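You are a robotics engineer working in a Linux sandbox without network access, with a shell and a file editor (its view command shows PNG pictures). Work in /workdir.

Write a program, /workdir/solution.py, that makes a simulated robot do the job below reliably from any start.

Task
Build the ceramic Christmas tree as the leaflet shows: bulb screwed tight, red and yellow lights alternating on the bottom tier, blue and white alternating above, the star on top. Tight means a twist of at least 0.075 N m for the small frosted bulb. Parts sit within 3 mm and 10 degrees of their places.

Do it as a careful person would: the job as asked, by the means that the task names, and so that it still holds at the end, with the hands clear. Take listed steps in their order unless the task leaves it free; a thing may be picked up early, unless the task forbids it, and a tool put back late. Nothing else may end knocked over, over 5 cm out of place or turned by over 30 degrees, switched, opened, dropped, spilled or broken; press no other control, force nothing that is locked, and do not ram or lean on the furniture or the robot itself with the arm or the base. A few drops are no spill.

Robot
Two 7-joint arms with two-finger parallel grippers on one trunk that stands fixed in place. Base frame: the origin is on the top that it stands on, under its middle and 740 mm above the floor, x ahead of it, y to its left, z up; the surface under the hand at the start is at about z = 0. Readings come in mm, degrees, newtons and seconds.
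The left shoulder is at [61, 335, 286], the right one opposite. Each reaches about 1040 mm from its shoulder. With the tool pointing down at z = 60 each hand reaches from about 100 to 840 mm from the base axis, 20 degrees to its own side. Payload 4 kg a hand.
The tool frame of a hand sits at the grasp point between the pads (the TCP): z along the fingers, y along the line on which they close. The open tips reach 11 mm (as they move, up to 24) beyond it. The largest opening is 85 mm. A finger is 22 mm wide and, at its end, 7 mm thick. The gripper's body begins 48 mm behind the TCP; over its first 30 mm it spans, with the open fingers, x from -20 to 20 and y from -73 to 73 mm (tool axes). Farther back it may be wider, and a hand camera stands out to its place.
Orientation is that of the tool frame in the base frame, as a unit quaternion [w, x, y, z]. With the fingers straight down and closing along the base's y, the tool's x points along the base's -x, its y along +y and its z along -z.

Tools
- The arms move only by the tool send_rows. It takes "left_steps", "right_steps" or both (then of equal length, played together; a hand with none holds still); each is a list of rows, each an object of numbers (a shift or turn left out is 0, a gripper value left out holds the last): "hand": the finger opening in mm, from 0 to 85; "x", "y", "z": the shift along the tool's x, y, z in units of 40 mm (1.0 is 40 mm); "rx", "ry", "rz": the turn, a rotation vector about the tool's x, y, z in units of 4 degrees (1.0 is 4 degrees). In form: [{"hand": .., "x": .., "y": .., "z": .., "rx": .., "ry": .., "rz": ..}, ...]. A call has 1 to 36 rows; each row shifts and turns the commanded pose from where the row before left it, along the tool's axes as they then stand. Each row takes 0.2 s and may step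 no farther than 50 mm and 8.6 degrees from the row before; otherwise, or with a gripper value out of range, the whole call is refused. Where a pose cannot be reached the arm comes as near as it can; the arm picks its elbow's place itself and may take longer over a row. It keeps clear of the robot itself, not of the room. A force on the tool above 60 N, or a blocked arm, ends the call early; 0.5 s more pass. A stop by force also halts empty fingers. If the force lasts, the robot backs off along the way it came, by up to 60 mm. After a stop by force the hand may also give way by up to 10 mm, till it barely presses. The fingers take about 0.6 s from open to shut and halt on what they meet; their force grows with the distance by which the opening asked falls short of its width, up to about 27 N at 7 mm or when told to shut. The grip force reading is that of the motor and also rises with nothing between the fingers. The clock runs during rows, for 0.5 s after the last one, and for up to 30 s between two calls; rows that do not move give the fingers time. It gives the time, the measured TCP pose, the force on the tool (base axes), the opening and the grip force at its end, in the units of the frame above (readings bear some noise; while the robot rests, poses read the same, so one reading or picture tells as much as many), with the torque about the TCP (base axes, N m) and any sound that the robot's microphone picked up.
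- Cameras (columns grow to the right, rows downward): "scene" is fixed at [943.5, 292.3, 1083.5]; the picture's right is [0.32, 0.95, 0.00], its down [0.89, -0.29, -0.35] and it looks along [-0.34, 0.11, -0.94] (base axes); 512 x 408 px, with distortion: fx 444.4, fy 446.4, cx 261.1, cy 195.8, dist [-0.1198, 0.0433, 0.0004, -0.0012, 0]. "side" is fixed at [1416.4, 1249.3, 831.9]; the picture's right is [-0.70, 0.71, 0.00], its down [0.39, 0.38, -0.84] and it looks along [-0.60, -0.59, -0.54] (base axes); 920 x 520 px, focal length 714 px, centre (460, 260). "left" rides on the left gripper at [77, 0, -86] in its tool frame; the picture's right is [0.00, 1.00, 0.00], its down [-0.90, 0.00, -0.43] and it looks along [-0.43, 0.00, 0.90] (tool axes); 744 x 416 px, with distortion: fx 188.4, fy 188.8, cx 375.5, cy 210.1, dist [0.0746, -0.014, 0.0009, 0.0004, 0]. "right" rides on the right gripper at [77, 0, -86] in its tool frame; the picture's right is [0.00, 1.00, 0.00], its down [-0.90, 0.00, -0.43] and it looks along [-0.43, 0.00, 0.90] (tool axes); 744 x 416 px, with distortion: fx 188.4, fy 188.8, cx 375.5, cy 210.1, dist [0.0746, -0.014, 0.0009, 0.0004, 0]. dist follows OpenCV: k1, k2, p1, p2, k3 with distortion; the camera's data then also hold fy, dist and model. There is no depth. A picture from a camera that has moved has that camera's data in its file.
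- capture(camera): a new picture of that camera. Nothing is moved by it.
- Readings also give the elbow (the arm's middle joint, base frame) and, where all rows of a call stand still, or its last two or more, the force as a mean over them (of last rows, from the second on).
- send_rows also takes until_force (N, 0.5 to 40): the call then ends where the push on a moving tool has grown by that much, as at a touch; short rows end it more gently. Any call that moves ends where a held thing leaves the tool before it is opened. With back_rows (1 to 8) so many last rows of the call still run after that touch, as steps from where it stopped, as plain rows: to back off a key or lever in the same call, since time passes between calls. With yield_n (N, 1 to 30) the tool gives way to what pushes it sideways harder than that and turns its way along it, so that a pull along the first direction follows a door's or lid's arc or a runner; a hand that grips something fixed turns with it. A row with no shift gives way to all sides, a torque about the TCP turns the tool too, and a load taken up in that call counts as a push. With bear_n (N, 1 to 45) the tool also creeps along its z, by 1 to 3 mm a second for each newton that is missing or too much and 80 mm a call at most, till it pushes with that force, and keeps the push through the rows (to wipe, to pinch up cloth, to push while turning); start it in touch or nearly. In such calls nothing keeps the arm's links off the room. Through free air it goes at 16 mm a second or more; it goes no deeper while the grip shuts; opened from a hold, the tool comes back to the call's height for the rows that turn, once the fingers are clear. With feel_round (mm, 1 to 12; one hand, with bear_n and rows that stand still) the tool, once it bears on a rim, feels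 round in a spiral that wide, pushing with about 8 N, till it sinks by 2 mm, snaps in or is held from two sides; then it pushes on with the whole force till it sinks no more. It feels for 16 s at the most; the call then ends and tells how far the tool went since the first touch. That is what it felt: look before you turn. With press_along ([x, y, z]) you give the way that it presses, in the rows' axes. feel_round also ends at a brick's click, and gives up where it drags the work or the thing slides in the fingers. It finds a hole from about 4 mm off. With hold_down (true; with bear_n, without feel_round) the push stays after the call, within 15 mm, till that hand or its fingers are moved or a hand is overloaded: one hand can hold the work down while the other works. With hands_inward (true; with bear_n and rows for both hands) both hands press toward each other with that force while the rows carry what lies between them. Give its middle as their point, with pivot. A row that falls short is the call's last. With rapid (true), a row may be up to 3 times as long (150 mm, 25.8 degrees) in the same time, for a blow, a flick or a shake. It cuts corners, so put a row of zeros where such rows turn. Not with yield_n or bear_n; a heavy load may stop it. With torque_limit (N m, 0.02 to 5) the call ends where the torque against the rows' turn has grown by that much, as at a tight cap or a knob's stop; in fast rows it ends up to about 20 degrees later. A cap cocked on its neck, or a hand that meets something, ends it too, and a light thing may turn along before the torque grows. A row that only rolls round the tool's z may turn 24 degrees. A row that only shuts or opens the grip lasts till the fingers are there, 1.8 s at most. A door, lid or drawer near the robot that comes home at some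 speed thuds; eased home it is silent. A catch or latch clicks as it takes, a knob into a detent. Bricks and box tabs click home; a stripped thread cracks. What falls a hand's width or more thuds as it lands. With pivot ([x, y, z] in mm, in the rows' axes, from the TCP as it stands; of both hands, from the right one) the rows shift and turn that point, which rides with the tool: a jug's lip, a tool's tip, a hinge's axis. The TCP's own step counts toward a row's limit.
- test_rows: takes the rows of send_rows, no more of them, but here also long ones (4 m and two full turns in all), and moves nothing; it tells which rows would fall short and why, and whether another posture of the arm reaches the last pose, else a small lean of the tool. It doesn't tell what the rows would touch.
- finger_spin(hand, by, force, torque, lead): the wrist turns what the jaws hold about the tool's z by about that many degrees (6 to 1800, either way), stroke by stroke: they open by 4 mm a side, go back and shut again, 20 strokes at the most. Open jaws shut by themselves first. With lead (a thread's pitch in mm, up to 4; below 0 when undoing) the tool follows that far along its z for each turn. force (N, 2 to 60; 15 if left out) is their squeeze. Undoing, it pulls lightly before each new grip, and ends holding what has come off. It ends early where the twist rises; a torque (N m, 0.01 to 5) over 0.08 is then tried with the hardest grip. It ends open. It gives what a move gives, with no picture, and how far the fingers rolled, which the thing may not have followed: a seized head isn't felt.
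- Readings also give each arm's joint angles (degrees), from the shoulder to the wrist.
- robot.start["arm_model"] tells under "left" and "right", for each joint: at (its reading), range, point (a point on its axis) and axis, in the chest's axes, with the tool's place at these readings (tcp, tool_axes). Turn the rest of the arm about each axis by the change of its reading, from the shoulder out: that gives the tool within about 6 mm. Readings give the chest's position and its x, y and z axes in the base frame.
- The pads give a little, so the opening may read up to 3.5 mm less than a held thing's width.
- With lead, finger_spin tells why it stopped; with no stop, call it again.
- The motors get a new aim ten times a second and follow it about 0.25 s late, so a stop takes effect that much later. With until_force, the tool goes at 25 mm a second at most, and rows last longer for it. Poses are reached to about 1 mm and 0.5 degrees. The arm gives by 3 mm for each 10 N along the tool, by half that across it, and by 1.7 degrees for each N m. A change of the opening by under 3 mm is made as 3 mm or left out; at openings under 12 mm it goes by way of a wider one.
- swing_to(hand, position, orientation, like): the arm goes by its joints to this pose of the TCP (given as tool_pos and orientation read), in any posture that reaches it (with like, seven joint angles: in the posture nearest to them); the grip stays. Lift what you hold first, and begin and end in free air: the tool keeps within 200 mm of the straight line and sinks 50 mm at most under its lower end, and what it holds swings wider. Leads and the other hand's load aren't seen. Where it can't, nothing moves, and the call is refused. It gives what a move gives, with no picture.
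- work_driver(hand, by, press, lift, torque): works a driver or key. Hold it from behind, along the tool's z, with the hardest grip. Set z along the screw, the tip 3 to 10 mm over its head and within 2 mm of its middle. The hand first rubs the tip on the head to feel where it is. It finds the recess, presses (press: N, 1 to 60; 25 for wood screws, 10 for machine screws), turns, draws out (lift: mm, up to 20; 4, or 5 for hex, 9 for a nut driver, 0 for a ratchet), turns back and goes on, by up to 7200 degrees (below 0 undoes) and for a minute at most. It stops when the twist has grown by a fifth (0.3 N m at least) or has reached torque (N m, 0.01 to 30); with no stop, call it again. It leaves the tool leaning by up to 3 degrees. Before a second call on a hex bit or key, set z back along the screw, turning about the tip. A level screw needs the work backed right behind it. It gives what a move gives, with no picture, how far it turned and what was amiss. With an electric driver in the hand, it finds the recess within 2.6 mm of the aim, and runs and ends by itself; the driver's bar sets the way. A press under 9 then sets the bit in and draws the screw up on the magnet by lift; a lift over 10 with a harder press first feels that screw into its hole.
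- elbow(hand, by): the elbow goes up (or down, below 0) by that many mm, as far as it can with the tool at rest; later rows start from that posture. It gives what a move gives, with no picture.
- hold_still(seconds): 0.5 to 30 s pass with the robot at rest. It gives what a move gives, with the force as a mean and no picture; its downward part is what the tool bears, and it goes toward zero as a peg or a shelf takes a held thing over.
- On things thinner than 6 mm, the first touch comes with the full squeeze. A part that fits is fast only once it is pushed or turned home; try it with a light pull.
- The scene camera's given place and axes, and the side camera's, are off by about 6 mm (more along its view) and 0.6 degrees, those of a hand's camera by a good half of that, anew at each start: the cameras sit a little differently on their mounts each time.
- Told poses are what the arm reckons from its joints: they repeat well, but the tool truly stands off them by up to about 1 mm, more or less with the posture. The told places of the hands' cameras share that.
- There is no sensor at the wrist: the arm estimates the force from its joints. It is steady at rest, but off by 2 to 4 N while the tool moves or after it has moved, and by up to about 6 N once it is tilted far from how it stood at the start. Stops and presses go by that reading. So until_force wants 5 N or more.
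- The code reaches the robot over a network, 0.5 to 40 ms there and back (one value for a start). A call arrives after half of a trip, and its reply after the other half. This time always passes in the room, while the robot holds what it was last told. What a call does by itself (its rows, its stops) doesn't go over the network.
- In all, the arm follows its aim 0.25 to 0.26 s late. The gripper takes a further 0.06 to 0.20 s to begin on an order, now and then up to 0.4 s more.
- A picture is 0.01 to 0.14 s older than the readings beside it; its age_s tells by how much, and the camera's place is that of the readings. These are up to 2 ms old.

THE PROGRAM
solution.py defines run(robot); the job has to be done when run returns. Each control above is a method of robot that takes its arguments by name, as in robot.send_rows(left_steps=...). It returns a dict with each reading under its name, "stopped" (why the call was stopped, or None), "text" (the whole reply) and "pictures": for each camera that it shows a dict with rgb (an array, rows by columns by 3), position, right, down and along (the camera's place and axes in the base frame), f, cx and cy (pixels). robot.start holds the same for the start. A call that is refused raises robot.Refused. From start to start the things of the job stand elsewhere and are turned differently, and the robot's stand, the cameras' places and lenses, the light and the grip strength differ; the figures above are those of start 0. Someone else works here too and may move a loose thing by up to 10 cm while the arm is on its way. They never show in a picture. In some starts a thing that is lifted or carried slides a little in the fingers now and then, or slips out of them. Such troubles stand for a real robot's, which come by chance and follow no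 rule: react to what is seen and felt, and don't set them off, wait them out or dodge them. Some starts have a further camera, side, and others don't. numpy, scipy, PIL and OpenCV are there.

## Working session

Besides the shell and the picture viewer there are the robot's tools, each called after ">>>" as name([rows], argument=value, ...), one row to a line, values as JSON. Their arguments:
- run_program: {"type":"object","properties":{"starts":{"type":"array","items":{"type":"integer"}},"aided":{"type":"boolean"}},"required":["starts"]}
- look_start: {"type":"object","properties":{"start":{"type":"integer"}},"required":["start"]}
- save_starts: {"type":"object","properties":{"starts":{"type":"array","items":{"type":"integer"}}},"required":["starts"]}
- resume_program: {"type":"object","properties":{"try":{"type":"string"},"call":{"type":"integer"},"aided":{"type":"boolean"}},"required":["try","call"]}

Start 0 reads:
t: 0.0
left_tool_pos: [386.8, 492.6, 343.1]
left_orientation: [0.002, -0.001, 1.0, -0.002]
left_ft_force: [0.0, 0.0, 0.0]
left_moment: [0.0, 0.0, 0.0]
left_gripper_width: 85.2
left_grasp_force: 0.2
left_joint angles: [13.8, 8.6, 48.1, 93.1, -6.7, 81.2, -145.1]
left_elbow: [126.9, 320.8, 700.9]
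right_tool_pos: [452.2, 84.4, 291.8]
right_orientation: [0.0, 0.0, 1.0, 0.0]
right_ft_force: [0.0, 0.0, 0.0]
right_moment: [0.0, 0.0, 0.0]
right_gripper_width: 85.2
right_grasp_force: 0.0
right_joint angles: [48.4, 37.5, 4.4, 55.8, -2.6, 86.7, 135.2]
right_elbow: [233.9, -142.1, 619.0]
chest position: [-0.2, 0.0, 285.6]
chest axes: [[1.0, 0.0, 0.0], [0.0, 1.0, 0.0], [0.0, 0.0, 1.0]]
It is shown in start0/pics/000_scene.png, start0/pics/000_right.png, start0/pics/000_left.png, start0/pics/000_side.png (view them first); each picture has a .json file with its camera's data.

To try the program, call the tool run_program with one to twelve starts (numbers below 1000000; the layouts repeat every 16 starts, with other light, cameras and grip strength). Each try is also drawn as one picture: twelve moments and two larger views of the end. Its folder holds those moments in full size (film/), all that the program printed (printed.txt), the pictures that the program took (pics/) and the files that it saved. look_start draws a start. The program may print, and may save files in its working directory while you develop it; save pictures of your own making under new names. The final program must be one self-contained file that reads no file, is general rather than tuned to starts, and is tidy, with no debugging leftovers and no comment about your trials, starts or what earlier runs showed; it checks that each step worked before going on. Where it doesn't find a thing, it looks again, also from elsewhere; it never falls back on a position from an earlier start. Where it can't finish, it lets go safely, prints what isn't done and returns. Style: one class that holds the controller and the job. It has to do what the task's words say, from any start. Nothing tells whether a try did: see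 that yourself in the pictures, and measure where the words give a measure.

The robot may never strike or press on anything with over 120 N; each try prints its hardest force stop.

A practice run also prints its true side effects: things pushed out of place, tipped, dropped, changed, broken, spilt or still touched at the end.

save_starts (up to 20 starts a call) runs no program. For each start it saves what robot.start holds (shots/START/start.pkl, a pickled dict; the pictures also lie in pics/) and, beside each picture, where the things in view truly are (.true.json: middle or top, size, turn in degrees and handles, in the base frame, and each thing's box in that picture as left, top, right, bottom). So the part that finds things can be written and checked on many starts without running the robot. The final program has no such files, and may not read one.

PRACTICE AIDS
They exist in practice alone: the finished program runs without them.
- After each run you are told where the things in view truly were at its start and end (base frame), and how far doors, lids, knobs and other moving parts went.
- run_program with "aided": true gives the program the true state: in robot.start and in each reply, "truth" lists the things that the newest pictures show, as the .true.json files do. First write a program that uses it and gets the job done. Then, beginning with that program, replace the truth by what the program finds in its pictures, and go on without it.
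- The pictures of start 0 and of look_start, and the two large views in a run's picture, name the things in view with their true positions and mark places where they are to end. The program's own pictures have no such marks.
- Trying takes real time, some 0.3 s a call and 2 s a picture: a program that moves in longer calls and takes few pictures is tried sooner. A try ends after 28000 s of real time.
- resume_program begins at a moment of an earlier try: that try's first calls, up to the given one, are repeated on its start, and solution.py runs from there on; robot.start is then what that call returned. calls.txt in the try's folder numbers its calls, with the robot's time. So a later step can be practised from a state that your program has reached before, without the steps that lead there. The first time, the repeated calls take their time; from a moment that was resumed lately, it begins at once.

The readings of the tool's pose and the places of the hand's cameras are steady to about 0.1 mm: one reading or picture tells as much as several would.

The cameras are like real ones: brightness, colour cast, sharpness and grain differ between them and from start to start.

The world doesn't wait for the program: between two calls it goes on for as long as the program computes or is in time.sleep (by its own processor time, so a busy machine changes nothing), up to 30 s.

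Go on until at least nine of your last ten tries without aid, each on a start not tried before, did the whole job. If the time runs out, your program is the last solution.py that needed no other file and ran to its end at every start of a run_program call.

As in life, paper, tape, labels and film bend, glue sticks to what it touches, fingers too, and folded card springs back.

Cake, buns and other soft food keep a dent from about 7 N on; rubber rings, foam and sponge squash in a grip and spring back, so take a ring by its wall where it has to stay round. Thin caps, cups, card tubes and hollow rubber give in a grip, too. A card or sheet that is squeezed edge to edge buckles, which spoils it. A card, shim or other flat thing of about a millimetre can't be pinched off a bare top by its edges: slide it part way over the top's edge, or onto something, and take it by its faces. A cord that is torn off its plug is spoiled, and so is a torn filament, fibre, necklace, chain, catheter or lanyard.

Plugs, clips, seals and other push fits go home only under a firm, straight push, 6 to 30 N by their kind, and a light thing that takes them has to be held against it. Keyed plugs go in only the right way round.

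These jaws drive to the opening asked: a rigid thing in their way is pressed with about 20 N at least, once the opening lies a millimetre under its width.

```bash
cd /workdir && ls -laR . | head -50 && cat start0/pics/*.json; nproc; python3 -V
```

```text
.:
total 16
drwxr-xr-x  4 agent agent 4096 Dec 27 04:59 .
drwxr-xr-x 22 root  root  4096 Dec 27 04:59 ..
drwxr-xr-x  2 agent agent 4096 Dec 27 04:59 pics
drwxr-xr-x  3 agent agent 4096 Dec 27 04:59 start0

./pics:
total 8
drwxr-xr-x 2 agent agent 4096 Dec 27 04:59 .
drwxr-xr-x 4 agent agent 4096 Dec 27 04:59 ..

./start0:
total 12
drwxr-xr-x 3 agent agent 4096 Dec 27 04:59 .
drwxr-xr-x 4 agent agent 4096 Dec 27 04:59 ..
drwxr-xr-x 2 agent agent 4096 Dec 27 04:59 pics

./start0/pics:
total 1876
drwxr-xr-x 2 agent agent   4096 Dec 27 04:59 .
drwxr-xr-x 3 agent agent   4096 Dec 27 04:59 ..
-rw-r--r-- 1 agent agent    270 Jan  1  1970 000_left.json
-rw-r--r-- 1 agent agent 471317 Jan  1  1970 000_left.png
-rw-r--r-- 1 agent agent    265 Jan  1  1970 000_right.json
-rw-r--r-- 1 agent agent 404233 Jan  1  1970 000_right.png
-rw-r--r-- 1 agent agent    273 Jan  1  1970 000_scene.json
-rw-r--r-- 1 agent agent 300344 Jan  1  1970 000_scene.png
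-rw-r--r-- 1 agent agent    196 Jan  1  1970 000_side.json
-rw-r--r-- 1 agent agent 709024 Jan  1  1970 000_side.png
{"position": [309.9, 492.2, 429.0], "right": [-0.0017, 1.0, -0.003], "down": [0.9018, 0.0027, 0.4322], "along": [0.4322, -0.0019, -0.9018], "f": 188.4, "cx": 375.5, "cy": 210.1, "fy": 188.8, "dist": [0.0746, -0.014, 0.0009, 0.0004, 0], "model": "radial", "age_s": 0.025}{"position": [374.8, 84.2, 378.0], "right": [0.0004, 1.0, 0.0003], "down": [0.9034, -0.0005, 0.4288], "along": [0.4289, 0.0, -0.9034], "f": 188.4, "cx": 375.5, "cy": 210.1, "fy": 188.8, "dist": [0.0746, -0.014, 0.0009, 0.0004, 0], "model": "radial", "age_s": 0.044}{"position": [943.5, 292.3, 1083.5], "right": [0.3153, 0.949, 0.0], "down": [0.8878, -0.2949, -0.3534], "along": [-0.3354, 0.1114, -0.9355], "f": 444.4, "cx": 261.1, "cy": 195.8, "fy": 446.4, "dist": [-0.1198, 0.0433, 0.0004, -0.0012, 0], "model": "radial", "age_s": 0.041}{"position": [1416.4, 1249.3, 831.9], "right": [-0.7044, 0.7098, 0.0], "down": [0.3863, 0.3834, -0.8389], "along": [-0.5955, -0.591, -0.5442], "f": 714.3, "cx": 460.0, "cy": 260.0, "age_s": 0.073}2
Python 3.13.15
```

View /workdir/start0/pics/000_scene.png

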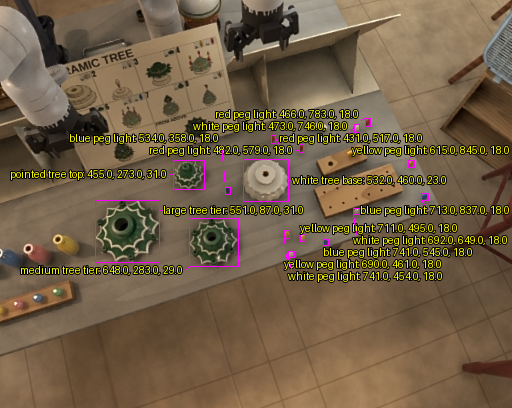

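View /workdir/start0/pics/000_right.png

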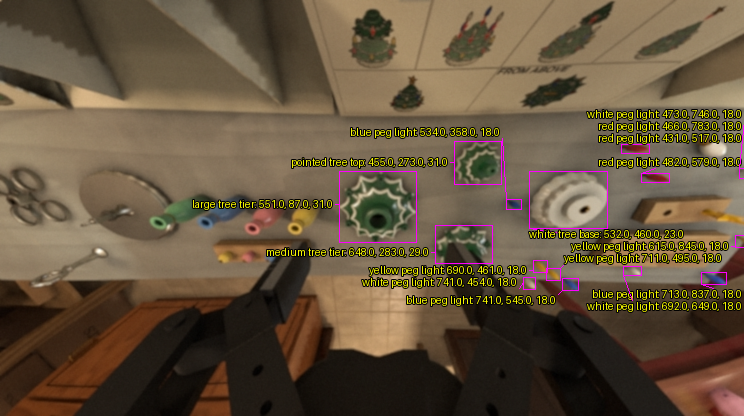

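View /workdir/start0/pics/000_left.png

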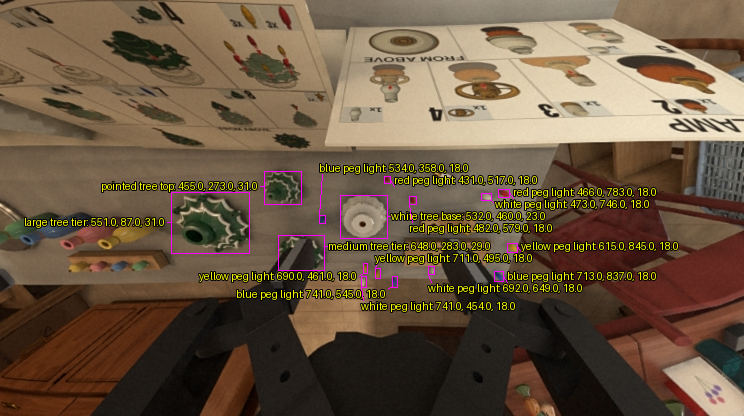

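View /workdir/start0/pics/000_side.png

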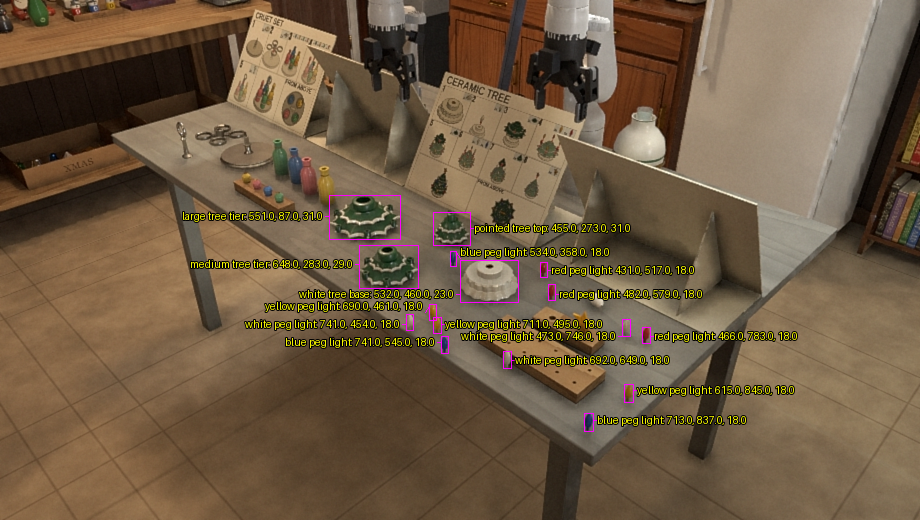

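>>> save_starts(starts=[0,1,2,3,4,5,6,7,8,9,10,11,12,13,14,15])

```text
shots/0: start.pkl, pics/000_scene.true.json, pics/000_right.true.json, pics/000_left.true.json, pics/000_side.true.json
shots/1: start.pkl, pics/000_scene.true.json, pics/000_right.true.json, pics/000_left.true.json, pics/000_side.true.json
shots/2: start.pkl, pics/000_scene.true.json, pics/000_right.true.json, pics/000_left.true.json, pics/000_side.true.json
shots/3: start.pkl, pics/000_scene.true.json, pics/000_right.true.json, pics/000_left.true.json, pics/000_side.true.json
shots/4: start.pkl, pics/000_scene.true.json, pics/000_right.true.json, pics/000_left.true.json, pics/000_side.true.json
shots/5: start.pkl, pics/000_scene.true.json, pics/000_right.true.json, pics/000_left.true.json, pics/000_side.true.json
shots/6: start.pkl, pics/000_scene.true.json, pics/000_right.true.json, pics/000_left.true.json, pics/000_side.true.json
shots/7: start.pkl, pics/000_scene.true.json, pics/000_right.true.json, pics/000_left.true.json, pics/000_side.true.json
shots/8: start.pkl, pics/000_scene.true.json, pics/000_right.true.json, pics/000_left.true.json, pics/000_side.true.json
shots/9: start.pkl, pics/000_scene.true.json, pics/000_right.true.json, pics/000_left.true.json, pics/000_side.true.json
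shots/10: start.pkl, pics/000_scene.true.json, pics/000_right.true.json, pics/000_left.true.json, pics/000_side.true.json
shots/11: start.pkl, pics/000_scene.true.json, pics/000_right.true.json, pics/000_left.true.json, pics/000_side.true.json
shots/12: start.pkl, pics/000_scene.true.json, pics/000_right.true.json, pics/000_left.true.json, pics/000_side.true.json
shots/13: start.pkl, pics/000_scene.true.json, pics/000_right.true.json, pics/000_left.true.json, pics/000_side.true.json
shots/14: start.pkl, pics/000_scene.true.json, pics/000_right.true.json, pics/000_left.true.json, pics/000_side.true.json
shots/15: start.pkl, pics/000_scene.true.json, pics/000_right.true.json, pics/000_left.true.json, pics/000_side.true.json
```

```bash
cd /workdir && ls -R shots/0 && cat shots/0/pics/000_scene.true.json && python3 -c "
import pickle
s=pickle.load(open('shots/0/start.pkl','rb'))
for k,v in s.items():
    if k=='pictures':
        for c,p in v.items(): print(c,{a:(b if a!='rgb' else b.shape) for a,b in p.items()})
    else: print(k,':',v)
"
```

```text
shots/0:
pics
start.pkl

shots/0/pics:
000_left.json
000_left.png
000_left.true.json
000_right.json
000_right.png
000_right.true.json
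000_scene.json
000_scene.png
000_scene.true.json
000_side.json
000_side.png
000_side.true.json
{"time_s": 0.0, "things": [{"name": "white tree base", "centre": [532.0, 460.0, 23.0], "size": [114.0, 114.0, 46.0], "yaw": 81.0, "tilt": 0, "foot_top_z": [0.0, 46.0], "box": [243, 159, 288, 201]}, {"name": "large tree tier", "centre": [551.0, 87.0, 31.0], "size": [161.0, 158.0, 61.0], "yaw": 116.0, "tilt": 0, "foot_top_z": [0.0, 61.0], "box": [95, 200, 159, 262]}, {"name": "red peg light", "centre": [431.0, 517.0, 18.0], "size": [13.0, 12.0, 36.0], "yaw": -16.0, "tilt": 0, "foot_top_z": [0.0, 36.0], "box": [271, 135, 275, 143]}, {"name": "yellow peg light", "centre": [615.0, 845.0, 18.0], "size": [13.0, 12.0, 36.0], "yaw": -97.0, "tilt": 0, "foot_top_z": [0.0, 36.0], "box": [408, 160, 414, 167]}, {"name": "red peg light", "centre": [482.0, 579.0, 18.0], "size": [13.0, 12.0, 36.0], "yaw": -79.0, "tilt": 0, "foot_top_z": [0.0, 36.0], "box": [299, 144, 303, 152]}, {"name": "yellow peg light", "centre": [711.0, 495.0, 18.0], "size": [13.0, 12.0, 36.0], "yaw": 82.0, "tilt": 0, "foot_top_z": [0.0, 36.0], "box": [300, 234, 305, 241]}, {"name": "red peg light", "centre": [466.0, 783.0, 18.0], "size": [13.0, 12.0, 36.0], "yaw": 57.0, "tilt": 0, "foot_top_z": [0.0, 36.0], "box": [365, 118, 370, 126]}, {"name": "yellow peg light", "centre": [690.0, 461.0, 18.0], "size": [13.0, 12.0, 36.0], "yaw": 4.0, "tilt": 0, "foot_top_z": [0.0, 36.0], "box": [284, 230, 289, 238]}, {"name": "medium tree tier", "centre": [648.0, 283.0, 29.0], "size": [121.0, 118.0, 58.0], "yaw": 106.0, "tilt": 0, "foot_top_z": [0.0, 58.0], "box": [189, 218, 238, 266]}, {"name": "blue peg light", "centre": [534.0, 358.0, 18.0], "size": [13.0, 12.0, 36.0], "yaw": 169.0, "tilt": 0, "foot_top_z": [0.0, 36.0], "box": [225,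 187, 230, 194]}, {"name": "white peg light", "centre": [473.0, 746.0, 18.0], "size": [13.0, 12.0, 36.0], "yaw": 178.0, "tilt": 0, "foot_top_z": [0.0, 36.0], "box": [354, 124, 359, 132]}, {"name": "blue peg light", "centre": [713.0, 837.0, 18.0], "size": [13.0, 12.0, 36.0], "yaw": -55.0, "tilt": 0, "foot_top_z": [0.0, 36.0], "box": [421, 193, 428, 200]}, {"name": "white peg light", "centre": [692.0, 649.0, 18.0], "size": [13.0, 12.0, 36.0], "yaw": 158.0, "tilt": 0, "foot_top_z": [0.0, 36.0], "box": [353, 208, 359, 214]}, {"name": "blue peg light", "centre": [741.0, 545.0, 18.0], "size": [13.0, 12.0, 36.0], "yaw": -157.0, "tilt": 0, "foot_top_z": [0.0, 36.0], "box": [323, 239, 328, 245]}, {"name": "white peg light", "centre": [741.0, 454.0, 18.0], "size": [13.0, 12.0, 36.0], "yaw": -99.0, "tilt": 0, "foot_top_z": [0.0, 36.0], "box": [288, 251, 294, 257]}, {"name": "pointed tree top", "centre": [455.0, 273.0, 31.0], "size": [78.0, 78.0, 62.0], "yaw": 47.0, "tilt": 0, "foot_top_z": [0.0, 62.0], "box": [173, 160, 204, 189]}]}stopped : None
text : t: 0.0
left_tool_pos: [386.8, 492.6, 343.1]
left_orientation: [0.002, -0.001, 1.0, -0.002]
left_ft_force: [0.0, 0.0, 0.0]
left_moment: [0.0, 0.0, 0.0]
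left_gripper_width: 85.2
left_grasp_force: 0.2
left_joint angles: [13.8, 8.6, 48.1, 93.1, -6.7, 81.2, -145.1]
left_elbow: [126.9, 320.8, 700.9]
right_tool_pos: [452.2, 84.4, 291.8]
right_orientation: [0.0, 0.0, 1.0, 0.0]
right_ft_force: [0.0, 0.0, 0.0]
right_moment: [0.0, 0.0, 0.0]
right_gripper_width: 85.2
right_grasp_force: 0.0
right_joint angles: [48.4, 37.5, 4.4, 55.8, -2.6, 86.7, 135.2]
right_elbow: [233.9, -142.1, 619.0]
chest position: [-0.2, 0.0, 285.6]
chest axes: [[1.0, 0.0, 0.0], [0.0, 1.0, 0.0], [0.0, 0.0, 1.0]]
t : 0.0
left_tool_pos : [386.8, 492.6, 343.1]
left_orientation : [0.002, -0.001, 1.0, -0.002]
left_ft_force : [0.0, 0.0, 0.0]
left_moment : [0.0, 0.0, 0.0]
left_gripper_width : 85.2
left_grasp_force : 0.2
left_joint angles : [13.8, 8.6, 48.1, 93.1, -6.7, 81.2, -145.1]
left_elbow : [126.9, 320.8, 700.9]
right_tool_pos : [452.2, 84.4, 291.8]
right_orientation : [0.0, 0.0, 1.0, 0.0]
right_ft_force : [0.0, 0.0, 0.0]
right_moment : [0.0, 0.0, 0.0]
right_gripper_width : 85.2
right_grasp_force : 0.0
right_joint angles : [48.4, 37.5, 4.4, 55.8, -2.6, 86.7, 135.2]
right_elbow : [233.9, -142.1, 619.0]
chest position : [-0.2, 0.0, 285.6]
chest axes : [[1.0, 0.0, 0.0], [0.0, 1.0, 0.0], [0.0, 0.0, 1.0]]
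scene {'position': array([ 943.5,  292.3, 1083.5]), 'right': array([0.3153, 0.949 , 0.    ]), 'down': array([ 0.8878, -0.2949, -0.3534]), 'along': array([-0.3354,  0.1114, -0.9355]), 'f': 444.4, 'cx': 261.1, 'cy': 195.8, 'fy': 446.4, 'dist': array([-0.1198,  0.0433,  0.0004, -0.0012,  0.    ]), 'model': 'radial', 'age_s': 0.041, 'rgb': (408, 512, 3)}
right {'position': array([374.8,  84.2, 378. ]), 'right': array([4.e-04, 1.e+00, 3.e-04]), 'down': array([ 9.034e-01, -5.000e-04,  4.288e-01]), 'along': array([ 0.4289,  0.    , -0.9034]), 'f': 188.4, 'cx': 375.5, 'cy': 210.1, 'fy': 188.8, 'dist': array([ 0.0746, -0.014 ,  0.0009,  0.0004,  0.    ]), 'model': 'radial', 'age_s': 0.044, 'rgb': (416, 744, 3)}
left {'position': array([309.9, 492.2, 429. ]), 'right': array([-0.0017,  1.    , -0.003 ]), 'down': array([0.9018, 0.0027, 0.4322]), 'along': array([ 0.4322, -0.0019, -0.9018]), 'f': 188.4, 'cx': 375.5, 'cy': 210.1, 'fy': 188.8, 'dist': array([ 0.0746, -0.014 ,  0.0009,  0.0004,  0.    ]), 'model': 'radial', 'age_s': 0.025, 'rgb': (416, 744, 3)}
side {'position': array([1416.4, 1249.3,  831.9]), 'right': array([-0.7044,  0.7098,  0.    ]), 'down': array([ 0.3863,  0.3834, -0.8389]), 'along': array([-0.5955, -0.591 , -0.5442]), 'f': 714.3, 'cx': 460.0, 'cy': 260.0, 'age_s': 0.073, 'rgb': (520, 920, 3)}
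arm_model : {'left': {'at': [13.85, 8.56, 48.14, 93.08, -6.74, 81.15, -145.12], 'range': [[-175.0, 175.0], [-126.0, 126.0], [-175.0, 175.0], [2.0, 145.0], [-175.0, 175.0], [-117.0, 117.0], [-175.0, 175.0]], 'point': [[60.0, 330.0, -128.3], [61.3, 335.2, 0.0], [93.2, 333.9, 208.1], [127.2, 321.2, 415.4], [299.5, 434.0, 382.9], [385.4, 493.8, 366.8], [386.2, 493.1, 199.4]], 'axis': [[0.0, 0.0, -1.0], [0.2393, 0.9709, 0.0], [0.1446, -0.0356, 0.9889], [-0.5554, 0.8241, 0.1109], [0.81, 0.5664, -0.1523], [-0.5737, 0.8191, -0.0052], [0.0042, -0.0034, -1.0]], 'slides': [False, False, False, False, False, False, False], 'tcp': [386.8, 492.6, 57.3], 'tool_axes': [[-1.0, -0.0022, -0.0042], [-0.0022, 1.0, -0.0034], [0.0042, -0.0034, -1.0]]}, 'right': {'at': [48.44, 37.51, 4.35, 55.84, -2.64, 86.73, 135.15], 'range': [[-175.0, 175.0], [-126.0, 126.0], [-175.0, 175.0], [2.0, 145.0], [-175.0, 175.0], [-117.0, 117.0], [-175.0, 175.0]], 'point': [[60.0, -330.0, -128.3], [64.0, -333.6, 0.0], [153.8, -241.9, 166.9], [234.2, -141.6, 333.5], [377.3, 9.7, 321.3], [452.1, 84.3, 315.3], [452.1, 84.4, 147.9]], 'axis': [[0.0, 0.0, 1.0], [-0.7483, 0.6633, 0.0], [-0.4039, -0.4556, -0.7933], [-0.7062, 0.7065, -0.0462], [-0.7079, -0.704, 0.057], [-0.7051, 0.7091, -0.0002], [-0.0002, 0.0001, 1.0]], 'slides': [False, False, False, False, False, False, False], 'tcp': [452.1, 84.4, 5.8], 'tool_axes': [[-1.0, 0.0001, -0.0002], [0.0001, 1.0, -0.0001], [0.0002, -0.0001, -1.0]]}}
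```

```bash
cd /workdir && mkdir -p v && python3 -c "
from PIL import Image
im=Image.open('shots/0/pics/000_side.png').crop((320,60,680,450)).resize((1440,1560),Image.LANCZOS); im.save('v/a.png')
ims=[Image.open(f'shots/{i}/pics/000_scene.png') for i in range(16)]
W=Image.new('RGB',(512*4,408*4))
for i,m in enumerate(ims): W.paste(m,(512*(i%4),408*(i//4)))
W.save('v/b.png')
"
```

```text
(no output)
```

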